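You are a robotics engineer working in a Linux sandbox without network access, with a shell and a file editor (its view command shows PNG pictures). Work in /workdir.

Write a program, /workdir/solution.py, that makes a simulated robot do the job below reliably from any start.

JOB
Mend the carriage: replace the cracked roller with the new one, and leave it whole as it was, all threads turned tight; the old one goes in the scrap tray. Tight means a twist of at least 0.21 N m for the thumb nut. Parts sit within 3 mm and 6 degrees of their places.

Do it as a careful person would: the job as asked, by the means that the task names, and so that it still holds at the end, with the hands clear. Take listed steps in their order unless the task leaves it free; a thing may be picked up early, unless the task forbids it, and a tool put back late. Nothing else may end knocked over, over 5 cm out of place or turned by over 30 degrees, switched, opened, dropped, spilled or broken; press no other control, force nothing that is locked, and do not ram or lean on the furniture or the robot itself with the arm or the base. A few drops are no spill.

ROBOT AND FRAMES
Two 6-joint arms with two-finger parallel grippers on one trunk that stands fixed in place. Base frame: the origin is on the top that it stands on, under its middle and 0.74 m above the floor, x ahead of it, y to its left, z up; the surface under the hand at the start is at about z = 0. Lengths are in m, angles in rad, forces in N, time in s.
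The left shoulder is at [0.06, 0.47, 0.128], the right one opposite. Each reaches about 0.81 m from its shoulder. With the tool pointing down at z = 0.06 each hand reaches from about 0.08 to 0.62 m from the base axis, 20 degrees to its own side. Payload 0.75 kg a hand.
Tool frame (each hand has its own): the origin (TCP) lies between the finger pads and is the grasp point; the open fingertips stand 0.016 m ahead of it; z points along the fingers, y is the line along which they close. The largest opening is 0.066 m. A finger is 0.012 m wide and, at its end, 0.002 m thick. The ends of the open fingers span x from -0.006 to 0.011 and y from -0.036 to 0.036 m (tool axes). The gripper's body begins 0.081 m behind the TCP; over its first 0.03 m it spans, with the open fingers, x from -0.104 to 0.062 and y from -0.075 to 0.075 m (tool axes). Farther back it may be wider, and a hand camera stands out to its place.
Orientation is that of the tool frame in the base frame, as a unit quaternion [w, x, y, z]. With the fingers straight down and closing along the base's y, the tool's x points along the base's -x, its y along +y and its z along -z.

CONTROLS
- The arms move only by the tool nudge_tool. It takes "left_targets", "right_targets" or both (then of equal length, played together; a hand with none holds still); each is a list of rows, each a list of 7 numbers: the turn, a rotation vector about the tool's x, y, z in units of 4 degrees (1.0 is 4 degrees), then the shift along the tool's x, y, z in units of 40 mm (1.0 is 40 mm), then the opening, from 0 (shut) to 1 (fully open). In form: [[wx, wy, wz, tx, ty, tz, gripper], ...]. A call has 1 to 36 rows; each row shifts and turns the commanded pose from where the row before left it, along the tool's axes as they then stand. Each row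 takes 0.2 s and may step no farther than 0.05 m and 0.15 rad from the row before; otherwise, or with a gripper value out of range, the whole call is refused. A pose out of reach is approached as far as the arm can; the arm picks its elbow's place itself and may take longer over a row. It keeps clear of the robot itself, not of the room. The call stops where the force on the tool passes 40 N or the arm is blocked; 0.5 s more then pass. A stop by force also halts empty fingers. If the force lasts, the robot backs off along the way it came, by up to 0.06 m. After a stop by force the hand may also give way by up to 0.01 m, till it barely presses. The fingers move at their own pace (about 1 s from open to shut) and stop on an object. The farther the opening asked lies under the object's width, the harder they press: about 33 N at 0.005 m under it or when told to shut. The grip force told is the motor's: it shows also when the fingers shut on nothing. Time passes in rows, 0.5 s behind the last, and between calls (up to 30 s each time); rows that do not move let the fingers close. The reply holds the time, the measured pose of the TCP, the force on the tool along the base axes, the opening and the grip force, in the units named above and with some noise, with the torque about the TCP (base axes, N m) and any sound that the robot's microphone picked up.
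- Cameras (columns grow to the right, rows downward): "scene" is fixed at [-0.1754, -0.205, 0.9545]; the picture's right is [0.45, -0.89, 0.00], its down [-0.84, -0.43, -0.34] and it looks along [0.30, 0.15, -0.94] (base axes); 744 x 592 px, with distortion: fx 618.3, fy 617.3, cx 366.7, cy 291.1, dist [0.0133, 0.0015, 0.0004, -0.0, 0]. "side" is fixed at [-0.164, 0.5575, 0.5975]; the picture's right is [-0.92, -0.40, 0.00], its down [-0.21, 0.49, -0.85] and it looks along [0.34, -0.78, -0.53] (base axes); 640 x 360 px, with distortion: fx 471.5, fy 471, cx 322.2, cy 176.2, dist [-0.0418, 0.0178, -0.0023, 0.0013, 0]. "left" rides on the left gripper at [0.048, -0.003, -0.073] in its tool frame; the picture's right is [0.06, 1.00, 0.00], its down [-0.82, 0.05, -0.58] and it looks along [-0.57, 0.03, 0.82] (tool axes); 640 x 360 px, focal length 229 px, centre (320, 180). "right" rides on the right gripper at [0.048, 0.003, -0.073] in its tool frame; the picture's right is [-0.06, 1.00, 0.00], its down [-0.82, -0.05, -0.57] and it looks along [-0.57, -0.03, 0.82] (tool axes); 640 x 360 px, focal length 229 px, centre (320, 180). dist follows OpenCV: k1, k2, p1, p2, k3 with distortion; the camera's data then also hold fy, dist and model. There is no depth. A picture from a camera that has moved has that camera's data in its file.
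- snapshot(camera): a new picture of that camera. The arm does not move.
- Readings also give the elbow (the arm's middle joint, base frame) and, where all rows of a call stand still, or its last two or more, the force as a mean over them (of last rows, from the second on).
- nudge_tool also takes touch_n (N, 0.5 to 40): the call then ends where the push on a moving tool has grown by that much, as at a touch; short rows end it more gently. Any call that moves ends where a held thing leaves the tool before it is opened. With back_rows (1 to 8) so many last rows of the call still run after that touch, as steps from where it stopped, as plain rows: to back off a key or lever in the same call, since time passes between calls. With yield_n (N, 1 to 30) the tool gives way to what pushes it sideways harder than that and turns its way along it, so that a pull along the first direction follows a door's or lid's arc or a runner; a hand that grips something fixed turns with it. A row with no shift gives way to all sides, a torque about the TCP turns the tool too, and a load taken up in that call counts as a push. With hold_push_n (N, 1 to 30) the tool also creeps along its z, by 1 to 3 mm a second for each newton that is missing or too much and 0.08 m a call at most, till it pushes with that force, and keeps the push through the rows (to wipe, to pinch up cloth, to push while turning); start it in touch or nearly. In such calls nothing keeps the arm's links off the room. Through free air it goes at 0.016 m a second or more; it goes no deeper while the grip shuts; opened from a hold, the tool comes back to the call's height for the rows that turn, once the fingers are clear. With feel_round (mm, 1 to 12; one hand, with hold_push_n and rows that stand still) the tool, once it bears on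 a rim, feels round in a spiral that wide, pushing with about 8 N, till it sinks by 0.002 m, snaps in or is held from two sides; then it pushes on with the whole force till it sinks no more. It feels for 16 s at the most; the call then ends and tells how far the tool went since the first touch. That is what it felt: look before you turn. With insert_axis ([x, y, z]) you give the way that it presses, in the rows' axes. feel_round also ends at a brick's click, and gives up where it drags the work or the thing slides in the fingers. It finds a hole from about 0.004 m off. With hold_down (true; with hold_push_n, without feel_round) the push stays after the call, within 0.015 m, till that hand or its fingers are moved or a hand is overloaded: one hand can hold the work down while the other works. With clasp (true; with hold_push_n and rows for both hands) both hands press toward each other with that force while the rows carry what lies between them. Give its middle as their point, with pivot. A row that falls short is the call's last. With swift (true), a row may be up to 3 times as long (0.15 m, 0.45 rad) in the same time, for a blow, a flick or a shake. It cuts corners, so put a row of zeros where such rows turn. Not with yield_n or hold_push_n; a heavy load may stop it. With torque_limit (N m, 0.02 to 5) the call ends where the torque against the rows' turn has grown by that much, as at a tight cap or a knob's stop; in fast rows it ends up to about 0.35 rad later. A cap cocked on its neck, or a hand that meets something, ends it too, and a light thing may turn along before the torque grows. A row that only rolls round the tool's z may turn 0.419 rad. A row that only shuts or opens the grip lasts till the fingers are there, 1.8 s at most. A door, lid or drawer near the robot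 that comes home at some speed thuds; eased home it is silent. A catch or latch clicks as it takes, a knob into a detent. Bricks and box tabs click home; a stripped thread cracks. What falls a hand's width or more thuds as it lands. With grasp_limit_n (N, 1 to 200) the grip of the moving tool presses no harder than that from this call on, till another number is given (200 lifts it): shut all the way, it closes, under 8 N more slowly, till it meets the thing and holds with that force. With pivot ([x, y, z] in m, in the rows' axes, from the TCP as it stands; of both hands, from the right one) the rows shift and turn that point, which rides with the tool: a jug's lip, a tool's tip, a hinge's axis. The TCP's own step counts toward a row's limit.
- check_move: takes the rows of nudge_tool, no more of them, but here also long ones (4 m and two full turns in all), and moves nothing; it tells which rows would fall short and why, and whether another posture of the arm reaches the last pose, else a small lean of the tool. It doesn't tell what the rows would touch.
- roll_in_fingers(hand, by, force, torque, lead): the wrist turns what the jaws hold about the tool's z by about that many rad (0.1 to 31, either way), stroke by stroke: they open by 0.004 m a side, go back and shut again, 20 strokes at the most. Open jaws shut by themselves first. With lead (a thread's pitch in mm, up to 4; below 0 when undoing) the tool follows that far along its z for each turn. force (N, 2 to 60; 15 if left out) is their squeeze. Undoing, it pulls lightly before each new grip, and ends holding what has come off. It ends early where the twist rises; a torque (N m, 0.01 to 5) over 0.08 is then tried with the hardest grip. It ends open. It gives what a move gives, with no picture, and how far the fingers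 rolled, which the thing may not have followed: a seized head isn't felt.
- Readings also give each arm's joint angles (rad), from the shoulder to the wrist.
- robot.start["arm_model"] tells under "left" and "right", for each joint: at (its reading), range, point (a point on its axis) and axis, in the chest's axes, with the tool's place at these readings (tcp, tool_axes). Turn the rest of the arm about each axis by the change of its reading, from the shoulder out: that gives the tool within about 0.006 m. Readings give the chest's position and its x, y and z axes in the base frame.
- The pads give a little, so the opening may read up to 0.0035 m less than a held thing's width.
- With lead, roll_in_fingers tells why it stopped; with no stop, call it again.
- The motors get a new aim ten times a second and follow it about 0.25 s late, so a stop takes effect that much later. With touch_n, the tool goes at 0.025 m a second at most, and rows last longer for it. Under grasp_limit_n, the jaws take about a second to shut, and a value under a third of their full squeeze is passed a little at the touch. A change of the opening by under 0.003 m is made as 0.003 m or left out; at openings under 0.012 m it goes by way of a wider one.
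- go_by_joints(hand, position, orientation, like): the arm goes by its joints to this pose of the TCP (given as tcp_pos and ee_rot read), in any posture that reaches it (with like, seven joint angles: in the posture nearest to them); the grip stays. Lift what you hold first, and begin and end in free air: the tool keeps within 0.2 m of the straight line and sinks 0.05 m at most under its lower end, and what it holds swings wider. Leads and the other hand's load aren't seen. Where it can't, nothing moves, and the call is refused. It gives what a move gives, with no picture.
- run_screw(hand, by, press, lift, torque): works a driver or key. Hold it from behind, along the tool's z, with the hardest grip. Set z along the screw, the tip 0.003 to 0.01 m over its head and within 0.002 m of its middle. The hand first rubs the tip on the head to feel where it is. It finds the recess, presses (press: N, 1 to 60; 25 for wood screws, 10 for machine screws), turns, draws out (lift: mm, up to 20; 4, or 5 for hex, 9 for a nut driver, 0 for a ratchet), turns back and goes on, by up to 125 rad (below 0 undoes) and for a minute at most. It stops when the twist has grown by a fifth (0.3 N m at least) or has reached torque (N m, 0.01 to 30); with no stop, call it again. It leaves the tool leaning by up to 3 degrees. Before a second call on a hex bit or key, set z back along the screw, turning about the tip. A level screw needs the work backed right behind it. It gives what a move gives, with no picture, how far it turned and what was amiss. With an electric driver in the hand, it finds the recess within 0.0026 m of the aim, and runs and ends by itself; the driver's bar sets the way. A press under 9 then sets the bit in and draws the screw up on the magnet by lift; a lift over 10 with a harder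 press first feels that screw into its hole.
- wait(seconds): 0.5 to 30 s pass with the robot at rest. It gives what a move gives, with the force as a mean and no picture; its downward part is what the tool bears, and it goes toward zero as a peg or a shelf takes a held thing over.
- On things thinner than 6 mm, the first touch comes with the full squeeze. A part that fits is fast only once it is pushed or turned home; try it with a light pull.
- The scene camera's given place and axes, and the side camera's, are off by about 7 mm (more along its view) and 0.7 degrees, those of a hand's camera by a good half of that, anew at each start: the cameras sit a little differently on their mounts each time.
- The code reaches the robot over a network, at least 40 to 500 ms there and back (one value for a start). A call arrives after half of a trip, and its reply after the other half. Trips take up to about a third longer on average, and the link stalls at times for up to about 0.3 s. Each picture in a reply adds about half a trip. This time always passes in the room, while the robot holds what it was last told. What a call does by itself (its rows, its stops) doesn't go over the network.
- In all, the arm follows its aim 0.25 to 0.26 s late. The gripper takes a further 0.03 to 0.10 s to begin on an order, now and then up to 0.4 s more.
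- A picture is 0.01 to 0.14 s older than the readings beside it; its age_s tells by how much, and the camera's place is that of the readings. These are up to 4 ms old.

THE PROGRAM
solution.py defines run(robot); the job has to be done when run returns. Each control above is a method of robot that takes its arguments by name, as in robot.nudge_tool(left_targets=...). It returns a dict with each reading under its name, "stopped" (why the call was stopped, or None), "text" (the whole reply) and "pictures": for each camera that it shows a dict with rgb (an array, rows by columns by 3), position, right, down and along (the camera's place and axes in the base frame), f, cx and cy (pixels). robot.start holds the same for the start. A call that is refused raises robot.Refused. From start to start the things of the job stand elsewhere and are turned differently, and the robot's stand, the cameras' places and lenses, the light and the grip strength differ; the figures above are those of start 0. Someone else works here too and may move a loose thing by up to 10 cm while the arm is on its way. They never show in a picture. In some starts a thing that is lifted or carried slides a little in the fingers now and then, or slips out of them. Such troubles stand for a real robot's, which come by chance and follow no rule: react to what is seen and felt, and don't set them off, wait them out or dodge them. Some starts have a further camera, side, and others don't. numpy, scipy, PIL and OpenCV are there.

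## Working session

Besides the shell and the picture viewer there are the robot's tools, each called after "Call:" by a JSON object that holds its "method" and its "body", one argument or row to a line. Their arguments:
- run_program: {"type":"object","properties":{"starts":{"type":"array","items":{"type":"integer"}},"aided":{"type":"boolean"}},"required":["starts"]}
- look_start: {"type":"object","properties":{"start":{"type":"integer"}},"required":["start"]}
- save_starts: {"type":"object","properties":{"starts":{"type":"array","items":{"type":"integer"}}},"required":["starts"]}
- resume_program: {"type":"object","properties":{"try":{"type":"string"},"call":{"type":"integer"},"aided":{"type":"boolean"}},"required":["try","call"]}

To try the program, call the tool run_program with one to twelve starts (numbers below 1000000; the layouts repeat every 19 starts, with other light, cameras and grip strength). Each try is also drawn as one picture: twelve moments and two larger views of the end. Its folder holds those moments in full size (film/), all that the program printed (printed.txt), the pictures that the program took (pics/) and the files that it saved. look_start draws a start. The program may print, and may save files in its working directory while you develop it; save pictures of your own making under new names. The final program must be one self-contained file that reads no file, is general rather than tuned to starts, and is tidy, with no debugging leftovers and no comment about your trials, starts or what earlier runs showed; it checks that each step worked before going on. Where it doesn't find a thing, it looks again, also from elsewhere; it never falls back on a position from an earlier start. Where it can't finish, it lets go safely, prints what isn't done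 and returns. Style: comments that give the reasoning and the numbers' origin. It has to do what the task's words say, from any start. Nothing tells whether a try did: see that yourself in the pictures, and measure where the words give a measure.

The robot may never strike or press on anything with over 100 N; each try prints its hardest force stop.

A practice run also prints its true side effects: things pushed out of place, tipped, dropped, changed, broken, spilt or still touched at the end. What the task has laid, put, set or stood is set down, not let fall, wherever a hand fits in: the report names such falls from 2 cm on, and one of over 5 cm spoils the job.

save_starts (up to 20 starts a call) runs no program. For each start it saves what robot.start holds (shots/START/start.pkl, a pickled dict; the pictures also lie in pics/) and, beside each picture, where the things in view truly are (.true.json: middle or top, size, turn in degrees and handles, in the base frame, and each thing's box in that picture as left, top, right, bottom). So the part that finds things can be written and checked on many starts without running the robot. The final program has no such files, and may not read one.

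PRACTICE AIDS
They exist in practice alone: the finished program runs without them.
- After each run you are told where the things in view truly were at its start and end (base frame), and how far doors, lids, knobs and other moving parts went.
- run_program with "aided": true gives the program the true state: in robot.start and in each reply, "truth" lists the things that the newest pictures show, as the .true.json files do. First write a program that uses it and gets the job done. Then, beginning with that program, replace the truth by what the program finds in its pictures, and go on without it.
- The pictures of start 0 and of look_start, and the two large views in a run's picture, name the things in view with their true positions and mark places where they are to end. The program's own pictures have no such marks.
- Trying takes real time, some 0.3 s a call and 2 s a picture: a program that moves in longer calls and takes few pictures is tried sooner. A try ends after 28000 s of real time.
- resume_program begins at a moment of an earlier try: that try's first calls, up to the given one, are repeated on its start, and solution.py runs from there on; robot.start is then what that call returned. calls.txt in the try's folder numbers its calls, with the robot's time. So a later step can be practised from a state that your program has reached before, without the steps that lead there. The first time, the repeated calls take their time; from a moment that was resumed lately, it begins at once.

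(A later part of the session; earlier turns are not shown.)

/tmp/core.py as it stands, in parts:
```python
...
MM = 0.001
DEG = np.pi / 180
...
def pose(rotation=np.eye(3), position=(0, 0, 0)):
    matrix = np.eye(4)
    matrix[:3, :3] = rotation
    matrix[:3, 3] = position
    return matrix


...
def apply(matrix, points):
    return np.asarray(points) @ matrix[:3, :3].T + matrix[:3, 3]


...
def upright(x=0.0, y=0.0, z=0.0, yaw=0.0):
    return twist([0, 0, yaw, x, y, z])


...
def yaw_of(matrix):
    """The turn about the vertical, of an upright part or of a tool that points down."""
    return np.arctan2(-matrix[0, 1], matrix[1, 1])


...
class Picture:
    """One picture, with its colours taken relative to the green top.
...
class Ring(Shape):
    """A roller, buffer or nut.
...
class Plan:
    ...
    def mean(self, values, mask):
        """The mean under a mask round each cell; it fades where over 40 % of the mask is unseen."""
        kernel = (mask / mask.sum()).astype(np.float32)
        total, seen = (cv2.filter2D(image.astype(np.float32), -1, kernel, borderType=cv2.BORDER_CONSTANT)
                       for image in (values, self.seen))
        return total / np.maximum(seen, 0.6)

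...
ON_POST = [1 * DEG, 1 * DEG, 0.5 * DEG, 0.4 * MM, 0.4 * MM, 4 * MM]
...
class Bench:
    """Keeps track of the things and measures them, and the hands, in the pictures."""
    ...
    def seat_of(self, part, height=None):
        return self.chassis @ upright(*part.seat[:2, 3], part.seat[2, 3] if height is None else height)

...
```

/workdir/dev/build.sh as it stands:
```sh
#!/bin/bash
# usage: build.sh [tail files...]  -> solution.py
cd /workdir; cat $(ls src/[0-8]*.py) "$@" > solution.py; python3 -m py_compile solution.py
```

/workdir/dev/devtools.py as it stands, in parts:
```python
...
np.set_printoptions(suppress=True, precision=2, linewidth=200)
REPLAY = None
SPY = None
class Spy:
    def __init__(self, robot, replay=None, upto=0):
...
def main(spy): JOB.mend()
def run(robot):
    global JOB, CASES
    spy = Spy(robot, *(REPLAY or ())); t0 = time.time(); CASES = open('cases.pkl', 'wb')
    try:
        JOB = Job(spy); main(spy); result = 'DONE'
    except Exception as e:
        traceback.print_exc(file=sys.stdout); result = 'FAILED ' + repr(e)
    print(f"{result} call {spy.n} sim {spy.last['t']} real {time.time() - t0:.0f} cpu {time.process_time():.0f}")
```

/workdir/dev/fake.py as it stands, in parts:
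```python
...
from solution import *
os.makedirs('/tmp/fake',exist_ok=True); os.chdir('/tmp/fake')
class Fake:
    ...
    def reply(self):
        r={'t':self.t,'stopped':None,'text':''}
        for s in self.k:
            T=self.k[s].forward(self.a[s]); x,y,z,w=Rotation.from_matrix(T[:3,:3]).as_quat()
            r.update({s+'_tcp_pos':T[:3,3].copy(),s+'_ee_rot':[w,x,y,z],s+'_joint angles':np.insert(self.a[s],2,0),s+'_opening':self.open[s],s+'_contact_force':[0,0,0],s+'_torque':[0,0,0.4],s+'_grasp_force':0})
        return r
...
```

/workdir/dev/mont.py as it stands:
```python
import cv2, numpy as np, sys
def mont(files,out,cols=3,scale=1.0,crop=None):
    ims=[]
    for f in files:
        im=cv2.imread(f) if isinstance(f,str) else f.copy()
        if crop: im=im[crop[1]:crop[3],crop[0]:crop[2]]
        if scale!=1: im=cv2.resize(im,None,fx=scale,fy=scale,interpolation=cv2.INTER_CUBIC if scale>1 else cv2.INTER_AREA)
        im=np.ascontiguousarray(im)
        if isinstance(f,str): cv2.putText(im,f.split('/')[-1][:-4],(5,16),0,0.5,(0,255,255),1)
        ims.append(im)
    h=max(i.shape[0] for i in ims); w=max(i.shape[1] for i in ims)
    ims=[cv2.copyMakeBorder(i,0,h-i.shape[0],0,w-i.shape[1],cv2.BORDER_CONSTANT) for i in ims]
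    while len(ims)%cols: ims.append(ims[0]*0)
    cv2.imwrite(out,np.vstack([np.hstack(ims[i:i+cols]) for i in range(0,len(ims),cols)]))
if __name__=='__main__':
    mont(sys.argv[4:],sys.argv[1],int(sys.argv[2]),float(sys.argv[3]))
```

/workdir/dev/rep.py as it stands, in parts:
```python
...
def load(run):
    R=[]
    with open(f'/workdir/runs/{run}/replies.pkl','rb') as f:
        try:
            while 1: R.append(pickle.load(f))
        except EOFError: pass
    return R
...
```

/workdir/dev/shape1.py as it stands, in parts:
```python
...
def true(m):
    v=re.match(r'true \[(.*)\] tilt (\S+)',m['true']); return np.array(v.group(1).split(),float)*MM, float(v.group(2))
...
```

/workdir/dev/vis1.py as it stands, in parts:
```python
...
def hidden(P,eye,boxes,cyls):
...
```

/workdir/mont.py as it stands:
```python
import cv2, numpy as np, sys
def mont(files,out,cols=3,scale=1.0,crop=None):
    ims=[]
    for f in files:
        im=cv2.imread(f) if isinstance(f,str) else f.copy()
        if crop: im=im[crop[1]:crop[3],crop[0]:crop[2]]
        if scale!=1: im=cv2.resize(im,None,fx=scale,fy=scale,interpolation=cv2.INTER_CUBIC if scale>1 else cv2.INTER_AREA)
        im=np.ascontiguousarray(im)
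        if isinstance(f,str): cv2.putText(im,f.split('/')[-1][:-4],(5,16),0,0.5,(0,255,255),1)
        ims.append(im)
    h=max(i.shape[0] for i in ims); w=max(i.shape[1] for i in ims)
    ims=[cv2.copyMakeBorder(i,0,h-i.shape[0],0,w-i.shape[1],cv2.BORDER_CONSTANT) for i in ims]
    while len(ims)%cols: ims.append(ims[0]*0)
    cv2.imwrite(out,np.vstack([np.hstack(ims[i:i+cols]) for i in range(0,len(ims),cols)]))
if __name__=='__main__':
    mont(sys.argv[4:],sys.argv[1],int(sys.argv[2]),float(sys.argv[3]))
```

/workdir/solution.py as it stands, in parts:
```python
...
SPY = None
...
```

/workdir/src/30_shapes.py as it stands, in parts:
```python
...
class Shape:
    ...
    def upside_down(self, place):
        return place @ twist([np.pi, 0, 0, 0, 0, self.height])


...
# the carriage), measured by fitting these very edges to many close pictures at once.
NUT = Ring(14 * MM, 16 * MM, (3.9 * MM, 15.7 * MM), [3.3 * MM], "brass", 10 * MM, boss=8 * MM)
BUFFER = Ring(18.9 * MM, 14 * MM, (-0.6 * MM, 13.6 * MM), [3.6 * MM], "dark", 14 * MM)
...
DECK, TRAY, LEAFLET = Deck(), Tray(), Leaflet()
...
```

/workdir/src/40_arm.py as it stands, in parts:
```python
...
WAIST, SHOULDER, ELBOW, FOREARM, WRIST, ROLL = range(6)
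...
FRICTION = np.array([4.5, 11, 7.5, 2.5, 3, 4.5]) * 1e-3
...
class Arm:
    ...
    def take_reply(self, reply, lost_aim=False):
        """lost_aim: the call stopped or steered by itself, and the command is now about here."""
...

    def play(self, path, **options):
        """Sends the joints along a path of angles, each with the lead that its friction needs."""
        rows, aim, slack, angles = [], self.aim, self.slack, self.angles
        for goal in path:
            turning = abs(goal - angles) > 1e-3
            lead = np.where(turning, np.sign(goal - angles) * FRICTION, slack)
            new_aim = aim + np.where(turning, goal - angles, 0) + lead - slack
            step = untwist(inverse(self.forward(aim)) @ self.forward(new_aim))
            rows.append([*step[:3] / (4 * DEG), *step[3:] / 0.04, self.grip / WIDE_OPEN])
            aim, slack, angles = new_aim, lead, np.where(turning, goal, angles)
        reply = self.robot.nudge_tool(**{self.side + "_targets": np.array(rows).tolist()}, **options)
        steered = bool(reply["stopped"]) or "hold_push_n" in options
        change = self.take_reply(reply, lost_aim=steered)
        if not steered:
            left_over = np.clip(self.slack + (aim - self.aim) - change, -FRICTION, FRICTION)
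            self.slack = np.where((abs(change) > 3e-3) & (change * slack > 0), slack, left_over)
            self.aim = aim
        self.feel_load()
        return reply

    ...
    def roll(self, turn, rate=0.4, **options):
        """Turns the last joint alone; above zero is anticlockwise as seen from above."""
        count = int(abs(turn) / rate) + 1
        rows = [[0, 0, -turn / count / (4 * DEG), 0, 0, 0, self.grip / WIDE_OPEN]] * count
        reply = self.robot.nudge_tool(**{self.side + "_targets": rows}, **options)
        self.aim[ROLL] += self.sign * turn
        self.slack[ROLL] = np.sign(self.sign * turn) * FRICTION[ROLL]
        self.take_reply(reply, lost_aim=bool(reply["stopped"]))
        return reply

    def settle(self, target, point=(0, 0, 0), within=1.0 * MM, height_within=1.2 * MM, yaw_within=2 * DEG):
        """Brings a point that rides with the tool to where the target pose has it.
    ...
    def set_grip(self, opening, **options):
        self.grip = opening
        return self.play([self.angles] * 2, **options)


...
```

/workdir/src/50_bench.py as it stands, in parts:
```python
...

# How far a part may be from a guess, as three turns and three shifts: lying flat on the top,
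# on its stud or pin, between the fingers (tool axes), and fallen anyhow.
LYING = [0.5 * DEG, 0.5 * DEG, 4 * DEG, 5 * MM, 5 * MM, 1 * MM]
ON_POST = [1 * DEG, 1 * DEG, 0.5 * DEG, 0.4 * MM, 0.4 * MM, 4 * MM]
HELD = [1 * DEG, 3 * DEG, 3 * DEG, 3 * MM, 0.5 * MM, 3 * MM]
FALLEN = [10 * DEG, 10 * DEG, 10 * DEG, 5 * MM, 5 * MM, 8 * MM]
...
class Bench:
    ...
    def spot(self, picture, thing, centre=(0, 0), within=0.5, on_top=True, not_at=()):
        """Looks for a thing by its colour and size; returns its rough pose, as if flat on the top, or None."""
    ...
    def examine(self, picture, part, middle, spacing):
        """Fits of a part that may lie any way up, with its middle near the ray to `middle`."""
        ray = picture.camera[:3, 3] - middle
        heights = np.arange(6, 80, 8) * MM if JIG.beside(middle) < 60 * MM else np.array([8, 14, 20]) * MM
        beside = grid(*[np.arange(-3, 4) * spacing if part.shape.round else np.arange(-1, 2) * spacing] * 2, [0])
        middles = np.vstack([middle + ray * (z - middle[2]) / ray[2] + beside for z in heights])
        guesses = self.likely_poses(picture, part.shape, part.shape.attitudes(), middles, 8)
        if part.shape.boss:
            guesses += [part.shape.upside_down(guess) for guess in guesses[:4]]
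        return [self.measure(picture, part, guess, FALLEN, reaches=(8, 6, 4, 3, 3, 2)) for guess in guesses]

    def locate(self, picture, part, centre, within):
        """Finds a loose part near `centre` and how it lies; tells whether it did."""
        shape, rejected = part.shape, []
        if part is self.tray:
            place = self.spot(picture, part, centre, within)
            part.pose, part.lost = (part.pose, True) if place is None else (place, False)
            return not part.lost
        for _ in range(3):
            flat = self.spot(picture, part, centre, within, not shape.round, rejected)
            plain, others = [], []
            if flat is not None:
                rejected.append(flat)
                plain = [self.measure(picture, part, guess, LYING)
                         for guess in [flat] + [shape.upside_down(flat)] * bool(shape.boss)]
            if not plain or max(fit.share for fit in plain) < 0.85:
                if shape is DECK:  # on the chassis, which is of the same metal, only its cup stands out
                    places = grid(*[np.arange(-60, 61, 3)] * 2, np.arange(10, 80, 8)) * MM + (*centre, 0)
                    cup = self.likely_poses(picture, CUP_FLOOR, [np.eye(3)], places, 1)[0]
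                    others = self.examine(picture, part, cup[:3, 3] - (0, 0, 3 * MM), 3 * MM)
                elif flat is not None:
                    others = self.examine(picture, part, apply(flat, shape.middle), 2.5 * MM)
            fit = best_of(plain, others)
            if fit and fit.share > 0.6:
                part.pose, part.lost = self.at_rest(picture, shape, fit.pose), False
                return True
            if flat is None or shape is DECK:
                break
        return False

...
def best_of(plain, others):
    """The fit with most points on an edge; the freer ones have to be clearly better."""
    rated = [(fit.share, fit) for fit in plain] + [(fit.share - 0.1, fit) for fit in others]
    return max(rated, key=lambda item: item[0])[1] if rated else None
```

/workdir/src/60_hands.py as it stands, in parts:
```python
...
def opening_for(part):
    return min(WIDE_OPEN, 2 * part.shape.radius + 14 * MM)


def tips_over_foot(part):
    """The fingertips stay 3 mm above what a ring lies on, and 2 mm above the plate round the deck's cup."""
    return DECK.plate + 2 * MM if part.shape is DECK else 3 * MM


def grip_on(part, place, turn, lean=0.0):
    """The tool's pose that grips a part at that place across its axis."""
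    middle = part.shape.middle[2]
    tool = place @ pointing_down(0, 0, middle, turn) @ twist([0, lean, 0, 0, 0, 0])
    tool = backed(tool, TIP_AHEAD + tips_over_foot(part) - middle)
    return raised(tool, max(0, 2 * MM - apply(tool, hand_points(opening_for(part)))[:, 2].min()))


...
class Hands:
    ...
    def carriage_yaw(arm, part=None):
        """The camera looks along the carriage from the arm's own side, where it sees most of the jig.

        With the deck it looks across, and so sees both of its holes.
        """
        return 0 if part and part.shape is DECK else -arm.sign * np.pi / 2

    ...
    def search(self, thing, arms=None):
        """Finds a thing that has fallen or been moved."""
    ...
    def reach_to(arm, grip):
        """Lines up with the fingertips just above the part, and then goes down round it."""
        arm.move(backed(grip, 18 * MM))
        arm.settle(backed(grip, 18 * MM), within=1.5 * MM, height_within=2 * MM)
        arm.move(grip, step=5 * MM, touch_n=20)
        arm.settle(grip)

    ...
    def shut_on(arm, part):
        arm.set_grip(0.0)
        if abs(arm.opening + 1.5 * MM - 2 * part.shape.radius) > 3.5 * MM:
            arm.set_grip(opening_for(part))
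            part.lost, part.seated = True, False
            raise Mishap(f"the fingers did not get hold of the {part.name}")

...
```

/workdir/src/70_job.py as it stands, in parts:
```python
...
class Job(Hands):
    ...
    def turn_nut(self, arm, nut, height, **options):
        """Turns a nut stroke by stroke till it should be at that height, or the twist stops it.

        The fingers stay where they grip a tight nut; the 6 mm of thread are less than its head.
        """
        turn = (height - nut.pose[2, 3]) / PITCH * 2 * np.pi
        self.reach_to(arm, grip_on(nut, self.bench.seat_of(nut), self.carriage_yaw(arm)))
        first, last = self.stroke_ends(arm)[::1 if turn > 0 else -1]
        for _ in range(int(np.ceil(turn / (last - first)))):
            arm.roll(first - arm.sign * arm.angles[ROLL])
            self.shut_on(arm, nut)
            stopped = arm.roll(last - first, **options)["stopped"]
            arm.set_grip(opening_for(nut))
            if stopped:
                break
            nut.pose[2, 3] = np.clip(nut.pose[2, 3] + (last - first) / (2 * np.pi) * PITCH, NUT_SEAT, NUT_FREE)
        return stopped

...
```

```bash
cd /workdir && python3 - <<'E'
import cv2,numpy as np
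ims=[cv2.imread(f)[130:470,440:840] for f in ['runs/009_start16/v014.jpg','runs/009_start16/v069.jpg','runs/009_start7/v192.jpg']]
cv2.imwrite('view/a.png',cv2.resize(np.hstack(ims),None,fx=1.3,fy=1.3,interpolation=cv2.INTER_CUBIC))
E
grep -n "held\|TAKE\|SET_DOWN\|slip\|again" runs/009_start7/printed.txt | cut -c1-220; python3 -c "
import json;d=json.load(open('shots/0/pics/000_scene.true.json'));d=d if isinstance(d,list) else d['things']
for t in d: print(t)" | cut -c1-250
```

```text
80:the fingers did not get hold of the right thumb nut; trying again
94:the fingers did not get hold of the right thumb nut; trying again
102:[145 315s] TAKE right right thumb nut
122:the right hand found no grip on the right thumb nut; trying again
125:[155 354s] TAKE right right thumb nut
143:[170 385s]       held right thumb nut [  2.  -66.6  76.8] tilt [-0.1 -0.6] yaw 105.0 hand [-1.1  0.  15.6] [-0.3  0.1] SLID shares [0.97] true [  1. -68.  78.] tilt 0 yaw -26.0
144:[170 385s] SET_DOWN right [ -20.8 -180.8    0. ] tilt [0. 0.] yaw -0.0 1.5708
146:[172 390s]       held right thumb nut [ -21.8 -178.4   35.8] tilt [-0.6 -1.3] yaw 134.6 hand [-1.3  0.  15.5] [-0.8  0. ]  shares [0.81] true [ -22. -180.   38.] tilt 1 yaw 3.0
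149:[176 399s] TAKE right right buffer
156:[183 410s]       held right buffer [  1.1 -68.3  68. ] tilt [ 0.1 -0.6] yaw 0.3 hand [ 0.4 -0.  17.4] [-0.9  0.2]  shares [0.89] true [  1. -69.  69.] tilt 0 yaw -1.0
157:[183 410s] SET_DOWN right [  39.2 -210.9    0. ] tilt [0. 0.] yaw -0.0 2.0944
159:[185 416s]       held right buffer [  37.  -211.7   33.4] tilt [ 0.1 -0.8] yaw 30.3 hand [ 0.5  0.  17.3] [-1.1  0.2]  shares [0.92] true [  38. -212.   35.] tilt 1 yaw 29.0
{'name': 'roller', 'centre': [0.166, 0.1, 0.026], 'size': [0.03, 0.03, 0.017], 'yaw': -90.0, 'tilt': 0, 'foot_top_z': [0.018, 0.035], 'box': [288, 218, 307, 235]}
{'name': 'roller', 'centre': [0.214, 0.1, 0.026], 'size': [0.03, 0.03, 0.017], 'yaw': -90.0, 'tilt': 0, 'foot_top_z': [0.018, 0.035], 'box': [304, 191, 320, 201]}
{'name': 'roller', 'centre': [0.13, -0.077, 0.008], 'size': [0.03, 0.03, 0.017], 'yaw': -24.0, 'tilt': 0, 'foot_top_z': [0.0, 0.017], 'box': [373, 281, 392, 302]}
{'name': 'roller', 'centre': [0.214, 0.02, 0.026], 'size': [0.03, 0.03, 0.017], 'yaw': -90.0, 'tilt': 0, 'foot_top_z': [0.018, 0.035], 'box': [347, 211, 363, 220]}
{'name': 'cup deck', 'centre': [0.19, 0.06, 0.044], 'size': [0.174, 0.058, 0.016], 'yaw': -90.0, 'tilt': 0, 'foot_top_z': [0.036, 0.052], 'box': [272, 190, 379, 253]}
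{'name': 'rubber buffer', 'centre': [0.19, 0.13, 0.05], 'size': [0.038, 0.038, 0.014], 'yaw': -90.0, 'tilt': 0, 'foot_top_z': [0.043, 0.057], 'box': [275, 189, 299, 212]}
{'name': 'rubber buffer', 'centre': [0.19, -0.01, 0.05], 'size': [0.038, 0.038, 0.014], 'yaw': -90.0, 'tilt': 0, 'foot_top_z': [0.043, 0.057], 'box': [351, 224, 375, 247]}
{'name': 'thumb nut', 'centre': [0.19, 0.13, 0.065], 'size': [0.028, 0.028, 0.016], 'yaw': -90.0, 'tilt': 0, 'foot_top_z': [0.057, 0.073], 'box': [277, 185, 295, 204]}
{'name': 'thumb nut', 'centre': [0.19, -0.01, 0.065], 'size': [0.028, 0.028, 0.016], 'yaw': -90.0, 'tilt': 0, 'foot_top_z': [0.057, 0.073], 'box': [354, 220, 372, 239]}
{'name': 'cracked roller', 'centre': [0.166, 0.02, 0.026], 'size': [0.03, 0.03, 0.017], 'yaw': -90.0, 'tilt': 0, 'foot_top_z': [0.018, 0.035], 'box': [331, 239, 349, 254]}
{'name': 'w scrap', 'top': [0.105, -0.311, 0.004], 'size': [0.124, 0.094], 'yaw': -115.0}
{'name': 'leaflet', 'centre': [0.416, 0.025, 0.133], 'size': [0.42, 0.193, 0.265], 'yaw': -94.0, 'tilt': 0, 'foot_top_z': [0.0, 0.265], 'box': [275, -11, 563, 230]}
{'name': 'carriage chassis', 'centre': [0.19, 0.06, 0.035], 'size': [0.166, 0.066, 0.058], 'yaw': -90.0, 'tilt': 0, 'foot_top_z': [0.006, 0.064], 'box': [273, 194, 378, 263]}
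{'name': 'scrap tray', 'centre': [0.105, -0.311, 0.013], 'size': [0.13, 0.1, 0.026], 'yaw': -115.0, 'tilt': 0, 'foot_top_z': [0.0, 0.026], 'box': [461, 318, 564, 420]}
```

View /workdir/view/a.png

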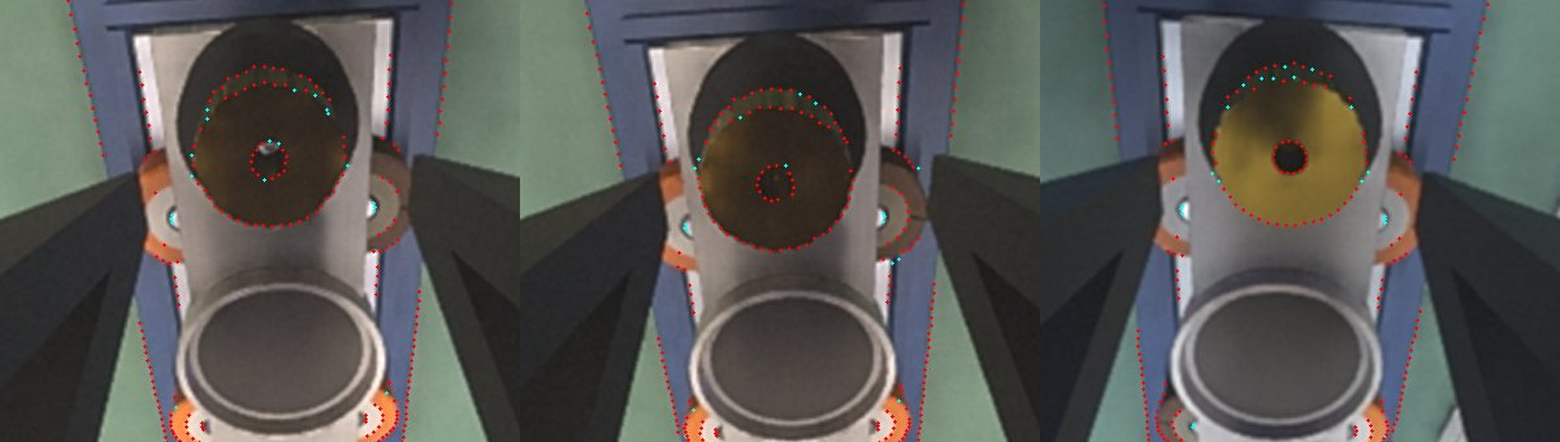

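```bash
cd /workdir && cat dev/rep.py; sed -n 16,24p runs/009_start7/printed.txt | cut -c1-170; echo ...; sed -n 66,143p runs/009_start7/printed.txt | cut -c1-190
```

```text
import pickle,cv2,numpy as np,sys
sys.path.insert(0,'/workdir')
from mont import mont
def load(run):
    R=[]
    with open(f'/workdir/runs/{run}/replies.pkl','rb') as f:
        try:
            while 1: R.append(pickle.load(f))
        except EOFError: pass
    return R
def im(R,n,g=0.7):
    p=list(R[n][2]['pictures'].values())[0]['rgb']; return (255*(p[...,::-1]/255.)**g).astype(np.uint8)
[14 52s]       on post right thumb nut [ -0.3 -69.5  55.6] tilt [-0.2 -0.1] yaw 0.0 n 63 0.82 true [  0. -70.  57.] tilt 0 yaw 0.0
[14 52s] TURN_NUT right right thumb nut 0.0643
[16 55s]     settle True in 1 off [-0.8 -1.2 -0.2] tilt [0.4 0.2]
[19 60s]     settle True in 2 off [-0.2  0.1 -1.1] tilt [0.1 0. ]
[19 60s]   stroke [-0.46  2.64]
[21 63s]     grip 26.5 33.1 N [  0.4 -68.9  76. ] tilt [-0.2 -0.2] yaw 50.0 F [2.2 3.7 0. ]
[22 65s]     roll 3.10 [ -2.  -72.5  76.6] tilt [0.  0.6] yaw -133.2 F [-1.2 -4.9  3.4] T -0.08 true [  0. -70.  57.] tilt 0 yaw 177.0
[25 71s]     grip 26.7 33.0 N [ -0.8 -70.4  77.5] tilt [-0.2 -0.1] yaw 50.6 F [1.  0.1 0.6]
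[26 74s]     roll 3.10 [ -1.2 -71.   78. ] tilt [-0.1  0.1] yaw -132.9 F [ 0.2 -1.3  3. ] T -0.09 true [  0. -69.  58.] tilt 0 yaw -4.0
...
[105 236s]     roll 3.10 [ -0.2 -70.7  74. ] tilt [-0.2  0.5] yaw -132.6 F [0.  1.  0.1] T -0.05 true [  0. -70.  63.] tilt 1 yaw -31.0
[108 242s]     grip 24.7 33.2 N [ -0.6 -71.7  74. ] tilt [-0.1  0.7] yaw 51.0 F [ 0.4 -1.4 -1.3]
[109 245s]     roll 3.10 [ -0.3 -71.   74. ] tilt [-0.2  0.6] yaw -132.1 F [ 0.9 -0.9  0.6] T -0.01 true [  0. -70.  63.] tilt 2 yaw 150.0
[112 251s]     grip 24.6 32.7 N [ -1.7 -71.4  73.6] tilt [0.1 0.7] yaw 51.0 F [-0.4 -1.1  1.3]
[113 253s]     roll 3.10 [ -0.6 -71.3  73.8] tilt [-0.1  0.7] yaw -132.1 F [ 1.2 -0.4  2.4] T -0.02 true [  0. -70.  63.] tilt 1 yaw -28.0
[116 259s]     grip 24.4 32.9 N [ -1.1 -71.7  73.6] tilt [0.1 0.7] yaw 51.0 F [ 0.2 -1.2  0.7]
[117 262s]     roll 3.10 [ -0.4 -70.9  73.7] tilt [-0.2  0.6] yaw -132.5 F [0.6 0.7 2.1] T -0.09 true [  0. -70.  63.] tilt 2 yaw 152.0
[120 270s]     look right [ -1.  -68.8 110.2] tilt [0.4 0.2] yaw 90.0 | ok 191 0.91 innov 0.14 [ 0.3 -0.5 -0.2] chassis [-0.5  0.7] 0.07
[120 270s]       on post right thumb nut [ -0.4 -69.1  61.6] tilt [-0.1 -0.2] yaw 0.1 n 71 0.92 true [  0. -70.  63.] tilt 0 yaw 152.0
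[120 270s] TURN_NUT right right thumb nut 0.0643
[122 273s]     settle True in 1 off [ 1.  -1.  -0.3] tilt [0.  0.1]
[123 276s]     settle True in 0 off [0.1 0.1 0.8] tilt [ 0.1 -0.2]
[123 276s]   stroke [-0.46  2.64]
[125 278s]     grip 34.2 33.2 N [ -1.1 -70.2  73.1] tilt [0.4 0.1] yaw 50.2 F [ 1.1 -0.5  0.8]
the fingers did not get hold of the right thumb nut; trying again
[128 283s] SEARCH right thumb nut
[130 287s]     look right [  0.1 -67.8 130.6] tilt [-0.2 -0.2] yaw 90.5 | ok 219 0.87 innov 0.11 [ 0.2 -0.3  0. ] chassis [-0.7  0.6] 0.07
[130 287s]     spot right thumb nut [  5.6 -33.3   0. ] tilt [0. 0.] yaw -0.0 0.36 
[130 287s]       locate right thumb nut True [ -0.2 -69.   61.4] tilt [-0.9 -0.6] yaw 17.0 T 1 shares [0.   0.   0.48 0.43 0.56 0.57 0.45 0.42 0.65 0.71 0.92 0.56 0.44 0.91] true [  0. -70. 
[132 290s]     look right [ -0.8 -68.5 109.3] tilt [-0.3 -0.6] yaw 90.2 | ok 190 0.88 innov 0.06 [ 0.1 -0.1 -0.2] chassis [-0.6  0.7] 0.04
[132 290s]       on post right thumb nut [ -0.4 -69.1  61.7] tilt [ 0. -0.] yaw 0.0 n 74 0.95 true [  0. -70.  63.] tilt 0 yaw 152.0
[132 290s] TURN_NUT right right thumb nut 0.0643
[133 292s]     settle True in 0 off [-1.3 -0.2  0.5] tilt [0.4 0.5]
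[134 295s]     settle True in 0 off [ 0.6  0.  -0.7] tilt [-0.3  0. ]
[134 295s]   stroke [-0.56  2.64]
[136 298s]     grip 24.7 32.7 N [  0.3 -69.4  73.6] tilt [-0.2 -0. ] yaw 44.9 F [0.3 1.2 3.9]
[137 300s]     roll 3.20 [ -1.6 -71.8  73.9] tilt [0.  0.7] yaw -133.0 F [-0.7 -4.3  7.5] T -0.15 true [  0. -69.  63.] tilt 1 yaw -26.0
[140 306s]     grip 34.3 32.7 N [ -1.1 -70.3  73. ] tilt [-0.1  0.4] yaw 44.9 F [ 0.2 -2.  -0.6]
the fingers did not get hold of the right thumb nut; trying again
[143 311s] SEARCH right thumb nut
[145 315s]     look right [ -1.6 -69.7 128.1] tilt [ 0.  -0.3] yaw 89.7 | ok 216 0.86 innov 0.06 [ 0.2  0.  -0. ] chassis [-0.6  0.7] 0.05
[145 315s]     spot right thumb nut [  9.5 -33.3   0. ] tilt [0. 0.] yaw -0.0 0.49 
[145 315s]       locate right thumb nut True [  0.2 -64.5  66.5] tilt [ -3.1 -28.8] yaw -90.9 T 30 shares [0.   0.   0.58 0.5  0.5  0.36 0.55 0.54 0.57 0.65 0.44 0.73 0.58 0.58] true [  0. -
[145 315s] PUT_ASIDE right right thumb nut
[145 315s]     best grip right [ -0.8 -67.4  84.3] tilt [-2.9  5.8] yaw 89.1 10.6
[145 315s]     best grip left [ -0.9 -70.8  84.1] tilt [ -3.2 -12.1] yaw -90.9 10.5
[145 315s] TAKE right right thumb nut
[145 315s]     best grip right [ -0.8 -67.4  84.3] tilt [-2.9  5.8] yaw 89.1 10.6
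[147 320s]     look right [ -2.6 -62.1 125.6] tilt [-3.   5.6] yaw 89.4 | ok 263 0.88 innov 0.05 [-0.  -0.1 -0. ] chassis [-0.6  0.8] 0.03
[147 320s]     spot right thumb nut [  7.7 -50.5   0. ] tilt [0. 0.] yaw -0.0 1.07 
[147 320s]     spot right thumb nut [  5.7 -64.5   0. ] tilt [0. 0.] yaw -0.0 0.69 
[147 320s]     spot right thumb nut [ 21.7 -50.5   0. ] tilt [0. 0.] yaw -0.0 0.53 
[147 320s]       locate right thumb nut True [  7.9 -51.8  43.1] tilt [-26.1 -44.3] yaw -131.9 T 64 shares [0.   0.   0.41 0.51 0.32 0.47 0.42 0.29 0.43 0.46 0.53 0.4  0.53 0.46 0.   0.  ] t
[147 320s]     best grip right [  0.5 -58.2  56.9] tilt [-19.6  -1.2] yaw -111.1 0.3
[149 332s]     look right [-10.  -59.5  91.8] tilt [-20.1  -1. ] yaw -111.5 | ok 118 0.93 innov 0.25 [ 1.8 -0.2  0.3] chassis [-0.5 -0.3] -0.13
[149 332s]     spot right thumb nut [  12.2 -114.     0. ] tilt [0. 0.] yaw -0.0 0.95 
[149 332s]       locate right thumb nut True [ -0.5 -76.1  65.5] tilt [-1.5 34.3] yaw 79.5 T 37 shares [0.16 0.09 0.62 0.6  0.57 0.65 0.56 0.5  0.37 0.45 0.5  0.4  0.38 0.58] true [  0. -69.
[149 332s]     best grip right [ -1.  -67.8  82.3] tilt [-1.2 18.4] yaw 91.6 9.7
[151 342s]     look right [ -4.5 -52.6 120.9] tilt [-0.5 18.3] yaw 92.3 | ok 282 0.92 innov 0.18 [ 0.1 -0.1 -0.1] chassis [-0.6  0.4] -0.03
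[151 342s]     spot right thumb nut [  1.2 -65.3   0. ] tilt [0. 0.] yaw -0.0 1.16 
[151 342s]       locate right thumb nut True [  1.  -70.3  62.7] tilt [-6.8  3.6] yaw 137.8 T 8 shares [0.   0.   0.9  0.92 0.62 0.89 0.68 0.72 0.89 0.68 0.69 0.62 0.92 0.67] true [  0. -69.
[151 342s]     best grip right [ -1.2 -69.1  81.5] tilt [-6.8  3.6] yaw 152.7 8.9
[153 348s]     look right [ -8.1 -68.5 118.4] tilt [-7.1  3.4] yaw 152.5 | ok 224 0.86 innov 0.09 [ 0.8 -0.8  0.4] chassis [-0.8  0.5] -0.05
[153 348s]     spot right thumb nut [-15.9 -57.8   0. ] tilt [0. 0.] yaw -0.0 1.17 
[153 348s]       locate right thumb nut True [ -2.3 -65.9  60.3] tilt [  4.  -12.3] yaw -84.3 T 13 shares [0.   0.   0.63 0.89 0.59 0.66 0.45 0.79 0.89 0.59 0.89 0.63 0.43 0.63] true [  0. -
[153 348s]     best grip right [ -2.2 -66.8  79.1] tilt [-2.3  4.5] yaw 110.4 6.1
the right hand found no grip on the right thumb nut; trying again
[155 354s]     best grip right [ -2.2 -66.8  79.1] tilt [-2.3  4.5] yaw 110.4 6.1
[155 354s]     best grip left [ -1.  -70.   78.8] tilt [  4.  -12.3] yaw -69.6 6.1
[155 354s] TAKE right right thumb nut
[155 354s]     best grip right [ -2.2 -66.8  79.1] tilt [-2.3  4.5] yaw 110.4 6.1
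[157 359s]     look right [ -4.6 -61.3 117.2] tilt [-2.3  4.1] yaw 110.6 | ok 231 0.86 innov 0.13 [ 0.4 -0.4 -0.1] chassis [-0.8  0.6] 0.05
[157 359s]     spot right thumb nut [ -5.7 -49.6   0. ] tilt [0. 0.] yaw -0.0 1.16 
[157 359s]       locate right thumb nut True [  0.4 -64.6  59. ] tilt [ -5.1 -12.9] yaw -151.7 T 14 shares [0.   0.   0.59 0.86 0.6  0.45 0.68 0.53 0.67 0.71 0.9  0.52 0.87 0.68] true [  0. 
[157 359s]     best grip right [ -0.3 -65.6  77.7] tilt [0.3 4.2] yaw 72.3 4.5
[159 364s]     look right [  1.5 -59.7 115. ] tilt [0.3 3.9] yaw 72.4 | ok 218 0.92 innov 0.07 [ 0.   0.4 -0.2] chassis [-0.6  0.8] -0.02
[159 364s]     spot right thumb nut [  9.7 -50.4   0. ] tilt [0. 0.] yaw -0.0 1.14 
[159 364s]       locate right thumb nut True [  3.8 -65.6  58.5] tilt [-14.   -7.9] yaw -168.3 T 16 shares [0.   0.   0.81 0.59 0.51 0.81 0.44 0.5  0.44 0.53 0.47 0.61 0.81 0.49] true [  0. 
[159 364s]     best grip right [  0.5 -67.1  77. ] tilt [-7.4 -2.1] yaw 40.5 3.9
[161 370s]     look right [ -4.1 -72.4 114.1] tilt [-7.3 -1.5] yaw 40.4 | ok 177 0.87 innov 0.16 [0.7 0.7 0.1] chassis [-0.4  0.7] -0.11
[161 370s]     spot right thumb nut [ 35.9 -46.7   0. ] tilt [0. 0.] yaw -0.0 0.98 
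[161 370s]       locate right thumb nut True [  0.8 -68.6  61.3] tilt [ 0.1 -0.3] yaw 105.0 T 0 shares [0.17 0.08 0.52 0.98 0.46 0.41 0.68 0.46 0.7  0.48 0.46 0.51 0.29 0.52] true [  0. -69.
[161 370s]     best grip right [  0.8 -68.7  80.3] tilt [ 0.1 -0.3] yaw 60.0 6.7
[163 375s]     settle True in 1 off [ 1.  -0.4  0.8] tilt [-0.3  0.1]
[167 382s]     settle True in 3 off [-0.6 -1.1  0.3] tilt [ 0.1 -0.5]
[168 383s]     grip 26.9 32.6 N [  0.7 -70.5  79.1] tilt [-0.1 -0.1] yaw 60.1 F [-1.7  0.2  4.7]
[170 385s]     look right [  1.4 -67.6  92.4] tilt [-0.1 -0.3] yaw 60.2 | ok 128 0.85 innov 0.09 [ 0.4  0.3 -0.2] chassis [0.  0.5] 0.16
[170 385s]       held right thumb nut [  2.  -66.6  76.8] tilt [-0.1 -0.6] yaw 105.0 hand [-1.1  0.  15.6] [-0.3  0.1] SLID shares [0.97] true [  1. -68.  78.] tilt 0 yaw -26.0
```

```bash
cd /workdir && python3 - <<'E'
import re,glob
for f in sorted(glob.glob('runs/009_start*/printed.txt')):
    out=[]
    for l in open(f):
        if 'TURN_NUT' in l:
            if out: print(f[9:17],' '.join(out))
            out=[]
        m=re.search(r'settle \w+ in (\d+) off \[(.*?)\]',l)
        if m: out.append(f's{m[1]}:{m[2].split()[-1]}')
        m=re.search(r'grip ([\d.]+) [\d.]+ N \[(.*?)\]',l)
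        if m: out.append(m[2].split()[-1])
        if 'SEARCH' in l or 'TAKE' in l: out.append('|')
    print(f[9:17],' '.join(out))
E
python3 - <<'E'
import sys; sys.path.insert(0,'/workdir/dev')
from rep import *
R=load('009_start16')
np.set_printoptions(suppress=True,precision=4,linewidth=200)
for n in list(range(14,24))+list(range(69,78)):
    name,kw,r=R[n]
    if name=='nudge_tool':
        rows=np.array(kw['right_targets']); print(n,len(rows),'sum z mm',round(rows[:,5].sum()*40,1),'rot',rows[:,:3].sum(0)*4,{k:v for k,v in kw.items() if 'targ' not in k},np.array(r['right_tcp_pos']),np.array(r['right_joint angles']))
E
```

```text
start0/p s0:0.2 s2:0.8 77.7 79.2 80.5 81.6 82.1 83.6 84.5 84.2 84.4 84.7 85.1 85.2
start0/p s3:0.9 s3:-1.4 77.5 79.1 81.2 81.2
start0/p s3:0.6 s3:0.4 77.7 78.8 79.8 81.
start0/p s0:-0.6 s1:-0.7 74.5 73.2 73.3 72.3
start15/ s0:0.6 s3:-0.6 73.9 74. 73.7 73.8 73.7 73.6 73.5 72.9 72.5 72.4 72.6 72.5
start15/ s0:-1.3 s1:-0.3 74.1 73.2 73.3 73.1
start15/ s0:-1.3 s0:-0.2 74.4 73.6 73.6 73.1
start15/ s0:-1.2 s0:0.4 74.9 74.2 74. 73.5
start16/ s0:0.4 s3:0.5 76.8 78.3 79.2 80.4 81.1 81.8 82.3 82.3 83. 83.4 83. 83.2
start16/ s1:-0.5 s1:-0.3 73.2 72.5 72.4 72.1
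start16/ s0:-0.2 s0:0.9 74.7 74.2 74. 73.
start16/ s1:-0. s0:-0.8 72.8 72.2 70.7 |
start4/p s0:-0.2 s2:-1. 77.4 78.8 79.7 80.6 81.2 81.8 82.2 83.6 83.6 83.6 83.6 83.5
start4/p s0:1.7 s0:1.1 74.1 72.8 72.6 72.6
start4/p s1:-1.8 s1:0.2 74.4 73.2 72.4 72.2
start4/p s2:-1.4 s3:0.8 77.6 78.2 79.5 79.5 80.4
start5/p s0:-0.4 s1:-0.9 73.3 73.1 73.2 72.8 72.8 72.3 72.4 71.9 72.2 72.2 72. 72.
start5/p s0:0.3 s0:0.5 73.1 72.1 72.3 72.1
start5/p s0:0.1 s0:0.5 73.2 72.5 72. 72.
start5/p s0:-0.8 s0:-0.5 74.8 73.9 73.1 72.8
start7/p s1:-0.2 s2:-1.1 76. 77.5 78.9 79.6 80.2 81. 81.4 82.8 82.8 83.3 83.4 83.8 84.2 83.8 83.6 83.4 83.6 83.6
start7/p s1:-0.7 s2:-0.6 74.5 73.8 74. 73.6 73.6
start7/p s1:-0.3 s0:0.8 73.1 |
start7/p s0:0.5 s0:-0.7 73.6 73. | | | s1:0.8 s3:0.3 79.1 | s0:1. s0:0.6 61.5
start7/p s1:0.7 s1:-0.9 77.3 78.2 78.7 79.7 80.2 80.6 80.9 81.1 81.4 81.1 81.1 80.9
start7/p s1:0.3 s0:0.1 73.8 73. 72.9 72.6
start7/p s0:-1.6 s0:-1.1 72.7 72.8 72.2 72.8
start7/p s1:1.3 s2:1.2 77.3 77.7 78.4 79.
15 3 sum z mm 22.2 rot [0.1389 1.1619 0.2586] {} [ 0.1969 -0.0109  0.0945] [ 1.311  0.478  0.     1.34  -0.072  1.339 -0.307]
16 6 sum z mm 17.8 rot [-0.5698 -0.0029  0.0545] {'touch_n': 20} [ 0.1967 -0.0101  0.078 ] [ 1.311  0.496  0.     1.367 -0.072  1.297 -0.302]
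17 2 sum z mm 1.9 rot [-0.2489  0.159   0.0425] {} [ 0.1948 -0.0107  0.0743] [ 1.311  0.503  0.     1.367 -0.061  1.297 -0.302]
18 2 sum z mm -12.3 rot [ 1.0533 -1.3929 -0.0843] {} [ 0.1967 -0.0106  0.0743] [ 1.311  0.503  0.     1.367 -0.072  1.293 -0.3  ]
19 2 sum z mm -1.8 rot [-0.4123 -0.3525  0.1598] {} [ 0.1956 -0.0099  0.0765] [ 1.309  0.497  0.     1.368 -0.065  1.29  -0.3  ]
20 7 sum z mm 0.0 rot [  0.       0.     137.5099] {} [ 0.1955 -0.0092  0.0773] [ 1.309  0.494  0.     1.372 -0.061  1.285  2.086]
21 2 sum z mm 0.0 rot [0. 0. 0.] {} [ 0.1953 -0.0102  0.0769] [ 1.309  0.494  0.     1.374 -0.061  1.285  2.093]
22 13 sum z mm 0.0 rot [   0.        0.     -275.0197] {} [ 0.1968 -0.0101  0.0777] [ 1.307  0.492  0.     1.374 -0.063  1.285 -2.688]
23 2 sum z mm 0.0 rot [0. 0. 0.] {} [ 0.1963 -0.0113  0.0778] [ 1.307  0.492  0.     1.374 -0.061  1.288 -2.698]
70 3 sum z mm 27.8 rot [-0.3852  0.6515 -0.5191] {} [ 0.1955 -0.009   0.0944] [ 1.311  0.485  0.     1.33  -0.065  1.344 -0.309]
71 2 sum z mm -0.0 rot [ 0.4608  0.7899 -0.1555] {} [ 0.1971 -0.0111  0.0934] [ 1.309  0.485  0.     1.332 -0.073  1.349 -0.309]
72 6 sum z mm 17.2 rot [-0.3595 -0.7784  0.5626] {'touch_n': 20} [ 0.197  -0.0093  0.0771] [ 1.309  0.501  0.     1.363 -0.07   1.295 -0.305]
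73 2 sum z mm 1.2 rot [-0.2759  0.728   0.0078] {} [ 0.1966 -0.0111  0.0756] [ 1.309  0.503  0.     1.363 -0.068  1.304 -0.305]
74 7 sum z mm 0.0 rot [  0.       0.     137.5099] {} [ 0.1958 -0.0117  0.0734] [ 1.309  0.506  0.     1.367 -0.065  1.302  2.089]
75 2 sum z mm 0.0 rot [0. 0. 0.] {} [ 0.1969 -0.012   0.0733] [ 1.307  0.506  0.     1.367 -0.068  1.3    2.093]
76 13 sum z mm 0.0 rot [   0.        0.     -275.0197] {} [ 0.1951 -0.0118  0.0731] [ 1.311  0.506  0.     1.367 -0.066  1.302 -2.686]
77 2 sum z mm 0.0 rot [0. 0. 0.] {} [ 0.1954 -0.0117  0.073 ] [ 1.311  0.506  0.     1.367 -0.068  1.3   -2.698]
```

```bash
cd /workdir && cp solution.py /tmp/sol009.py && cat > /tmp/grab.py <<'E'
import sys,os,pickle,io,contextlib
sys.path.insert(0,'/tmp'); os.makedirs('/tmp/w',exist_ok=True); os.chdir('/tmp/w')
import sol009 as S
from sol009 import *
S.draw=lambda *a:None
out=[]
m=Bench.measure
def measure(self,picture,part,guess,spread,*a,**k):
    f=m(self,picture,part,guess,spread,*a,**k)
    if spread is ON_POST and 'nut' in part.name: out.append(dict(run=run,n=S.SPY.n,camera=picture.camera,hidden=picture.hidden.astype(np.uint8),data=S.SPY.old[S.SPY.n][2]['pictures'],pose=f.pose,chassis=self.chassis,name=part.name))
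    return f
Bench.measure=measure
for s in (0,4,5,7,15,16):
    run=f'009_start{s}'
    S.REPLAY=(f'/workdir/runs/{run}/replies.pkl',10000)
    try:
        with contextlib.redirect_stdout(io.StringIO()): S.run(None)
    except SystemExit: pass
    print(s,len(out))
pickle.dump(out,open('/tmp/nuts.pkl','wb'))
E
python3 /tmp/grab.py && cat > /tmp/nutfit.py <<'E'
import sys,pickle; sys.path.insert(0,'/tmp')
from core import *
np.set_printoptions(suppress=True,precision=2,linewidth=200)
D=pickle.load(open('/tmp/nuts.pkl','rb'))
from scipy.optimize import least_squares
P=[]
for d in D:
    p=Picture(list(d['data'].values())[0]); p.hidden=d['hidden'].astype(np.float32); p.camera=d['camera']; P.append(p)
def run(radius,rims,hole):
    b=Bench(None); shape=Ring(radius*MM,16*MM,(rims[0]*MM,rims[1]*MM),[hole*MM],'brass',0.01,boss=0.008); res=[]
    for d,p in zip(D,P):
        s=1 if 'left' in d['name'] else -1; nut=b.nuts[s]; nut.shape=shape; b.chassis=d['chassis']
        z=0.057 if d['pose'][2,3]<0.059 else 0.063
        g=b.seat_of(nut,z); f=b.measure(p,nut,g,ON_POST); f2=b.measure(p,nut,g,[0.01,0.01,0.01,0.004,0.004,0.004],reaches=(4,3,3,2))
        res.append([z,(f.pose-g)[1,3]*1e3*s,(f.pose-g)[2,3]*1e3,f.share,(f2.pose-g)[1,3]*1e3*s,(f2.pose-g)[2,3]*1e3,f2.share])
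    res=np.array(res); print(radius,rims,hole,res[res[:,0]<0.06,1:].mean(0),res[res[:,0]>0.06,1:].mean(0),res[:,2].std().round(2))
for a in [(14,(3.9,15.7),3.3),(13.8,(3.9,15.7),3.3),(13.8,(3,15),3.3),(13.8,(3,14.5),3.3),(14,(3,14.4),3.3),(14,(2,14.4),3.3),(14,(4,14.4),3.3),(13.9,(3,14.4),3.0),(13.6,(4,15.7),3.0)]: run(*a)
E
python3 /tmp/nutfit.py
```

```text
0 4
4 8
5 12
7 20
15 24
16 28
14 (3.9, 15.7) 3.3 [-0.16 -1.44  0.83 -0.21 -1.58  0.84] [-0.21 -1.46  0.92 -0.29 -1.63  0.93] 0.2
13.8 (3.9, 15.7) 3.3 [ 0.2  -0.4   0.84  0.35 -0.15  0.84] [ 0.17 -0.39  0.92  0.29 -0.2   0.92] 0.21
13.8 (3, 15) 3.3 [0.14 0.18 0.8  0.3  0.4  0.8 ] [0.1  0.18 0.9  0.22 0.34 0.89] 0.22
13.8 (3, 14.5) 3.3 [0.23 0.78 0.79 0.42 1.07 0.78] [0.2  0.78 0.86 0.35 1.02 0.85] 0.23
14 (3, 14.4) 3.3 [-0.12 -0.14  0.78 -0.12 -0.23  0.78] [-0.18 -0.19  0.85 -0.21 -0.3   0.84] 0.22
14 (2, 14.4) 3.3 [-0.32 -0.38  0.77 -0.38 -0.64  0.76] [-0.39 -0.41  0.83 -0.46 -0.67  0.83] 0.22
14 (4, 14.4) 3.3 [0.08 0.08 0.8  0.15 0.21 0.79] [0.03 0.04 0.85 0.04 0.08 0.85] 0.22
13.9 (3, 14.4) 3.0 [0.1  0.47 0.76 0.18 0.56 0.76] [0.04 0.4  0.85 0.1  0.48 0.85] 0.22
13.6 (4, 15.7) 3.0 [0.59 0.76 0.8  0.97 1.42 0.81] [0.61 0.85 0.89 0.94 1.44 0.9 ] 0.24
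```

```bash
cd /workdir && python3 - <<'E'
def sub(p,*pairs):
    s=open(p).read()
    for a,b in pairs:
        assert s.count(a)==1,(p,a,s.count(a))
        s=s.replace(a,b)
    open(p,'w').write(s)
sub('src/30_shapes.py',("NUT = Ring(14 * MM, 16 * MM, (3.9 * MM, 15.7 * MM)","NUT = Ring(13.8 * MM, 16 * MM, (4.1 * MM, 15.5 * MM)"))
sub('src/40_arm.py',
('''    def play(self, path, **options):
        """Sends the joints along a path of angles, each with the lead that its friction needs."""
''','''    def play(self, path, relax=False, **options):
        """Sends the joints along a path of angles, each with the lead that its friction needs.

        A joint that keeps its lead creeps on by up to 4 mm when shaken; `relax` takes the leads off.
        """
'''),
("np.sign(goal - angles) * FRICTION, slack)","np.sign(goal - angles) * FRICTION, 0 if relax else slack)"),
("return self.play([self.angles] * 2, **options)","return self.play([self.angles] * 2, relax=True, **options)"),
('''        self.aim[ROLL] += self.sign * turn
        self.slack[ROLL] = np.sign(self.sign * turn) * FRICTION[ROLL]
        self.take_reply(reply, lost_aim=bool(reply["stopped"]))
''','''        self.aim[ROLL] += self.sign * turn
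        self.slack[ROLL] += self.sign * turn
        change = self.take_reply(reply, lost_aim=bool(reply["stopped"]))
        if not reply["stopped"]:
            self.slack = np.clip(self.slack - change, -FRICTION, FRICTION)
'''))
sub('src/50_bench.py',
('''# How far a part may be from a guess, as three turns and three shifts: lying flat on the top,
# on its stud or pin, between the fingers (tool axes), and fallen anyhow.
''','''# How far a part may be from a guess, as three turns and three shifts: lying flat on the top,
# or flat on something else, on its stud or pin, between the fingers (tool axes), and fallen anyhow.
'''),
('''ON_POST = [''','''LEVEL = [1 * DEG, 1 * DEG, 4 * DEG, 5 * MM, 5 * MM, 8 * MM]
ON_POST = ['''),
('''        return [self.measure(picture, part, guess, FALLEN, reaches=(8, 6, 4, 3, 3, 2)) for guess in guesses]
''','''        return [self.measure(picture, part, guess, FALLEN, reaches=(8, 6, 4, 3, 3, 2)) for guess in guesses]

    def measure_flat(self, picture, part, middle, yaw, spread):
        flat = upright(*middle - part.shape.middle, yaw)
        return [self.measure(picture, part, guess, spread)
                for guess in [flat] + [part.shape.upside_down(flat)] * bool(part.shape.boss)]
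'''),
('''        for _ in range(3):
            flat = self.spot(picture, part, centre, within, not shape.round, rejected)
            plain, others = [], []
            if flat is not None:
                rejected.append(flat)
                plain = [self.measure(picture, part, guess, LYING)
                         for guess in [flat] + [shape.upside_down(flat)] * bool(shape.boss)]
''','''        if part.seat is not None and np.linalg.norm(part.seat[:2, 3] - centre) < within:
            heights = np.linspace(part.seat[2, 3], part.post, 4)
            fit = best_of([self.measure(picture, part, self.seat_of(part, z), ON_POST) for z in heights], [])
            if fit.share > 0.72:
                part.pose, part.lost = fit.pose, False
                return True
        for _ in range(3):
            flat = self.spot(picture, part, centre, within, not shape.round, rejected)
            plain, others = [], []
            if flat is not None:
                rejected.append(flat)
                plain = self.measure_flat(picture, part, apply(flat, shape.middle), yaw_of(flat), LYING)
'''),
('''            fit = best_of(plain, others)
''','''            # Seen from above, a slight tilt looks much like none, and is far less likely.
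            for fit in sorted(others, key=lambda fit: -fit.share)[:3]:
                if abs(fit.pose[2, 2]) > np.cos(40 * DEG):
                    plain += self.measure_flat(picture, part, apply(fit.pose, shape.middle), yaw_of(fit.pose), LEVEL)
            fit = best_of(plain, others)
'''))
sub('src/60_hands.py',
('''    """The fingertips stay 3 mm above what a ring lies on, and 2 mm above the plate round the deck's cup."""
    return DECK.plate + 2 * MM if part.shape is DECK else 3 * MM
''','''    """The fingertips stay 3 mm above what a ring lies on, at the nut's head, and 2 mm above the deck's plate."""
    return {DECK: DECK.plate + 2 * MM, NUT: 4.5 * MM}.get(part.shape, 3 * MM)
'''))
sub('src/70_job.py',
('''        self.reach_to(arm, grip_on(nut, self.bench.seat_of(nut), self.carriage_yaw(arm)))
        first, last''','''        seat = self.bench.seat_of(nut)
        self.reach_to(arm, grip_on(nut, seat, self.carriage_yaw(arm)))
        arm.set_grip(opening_for(nut))
        first, last'''),
('''            self.shut_on(arm, nut)
            stopped = arm.roll(last''','''            # The thread draws the soft arm along, so it is put right now and then.
            arm.settle(grip_on(nut, seat, yaw_of(arm.tool)), within=2 * MM, height_within=2 * MM)
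            self.shut_on(arm, nut)
            stopped = arm.roll(last'''))
E
cat > dev/ed.py <<'E'
def sub(p,*pairs):
    p='/workdir/'+p; s=open(p).read()
    for a,b in pairs:
        assert s.count(a)==1,(p,a,s.count(a))
        s=s.replace(a,b)
    open(p,'w').write(s)
E
grep -n "def settle" -A32 src/40_arm.py | grep -n "level > 3"; dev/build.sh dev/devtools.py; python3 dev/fake.py 0 | cut -c1-100
```

```text
16:242-            if level > 3 * MM or np.hypot(*off[:2]) > 1.2 * DEG:
0 DONE call 366 sim 693.9000000000158 real 14 cpu 15 right [ -18.6 -180.3 ]1.57 right [ -64. -225.  
```

```bash
cd /workdir && python3 - <<'E'
import sys; sys.path.insert(0,'dev')
from ed import sub
sub('dev/devtools.py',('''    try:
        JOB = Job(spy); main(spy); result = 'DONE'
    except Exception as e:
        traceback.print_exc(file=sys.stdout); result = 'FAILED ' + repr(e)
''','''    out = sys.stdout
    if LOG: sys.stdout = open('log.txt', 'w', buffering=1)
    try:
        JOB = Job(spy); main(spy); result = 'DONE'
    except Exception as e:
        traceback.print_exc(file=sys.stdout); result = 'FAILED ' + repr(e)
    print(result); sys.stdout = out
'''),("REPLAY = None\n","REPLAY = None\nLOG = True\n"))
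sub('dev/fake.py',("os.makedirs('/tmp/fake'","S.LOG=False\nos.makedirs('/tmp/fake'"))
E
dev/build.sh dev/devtools.py
```

```text
(no output)
```

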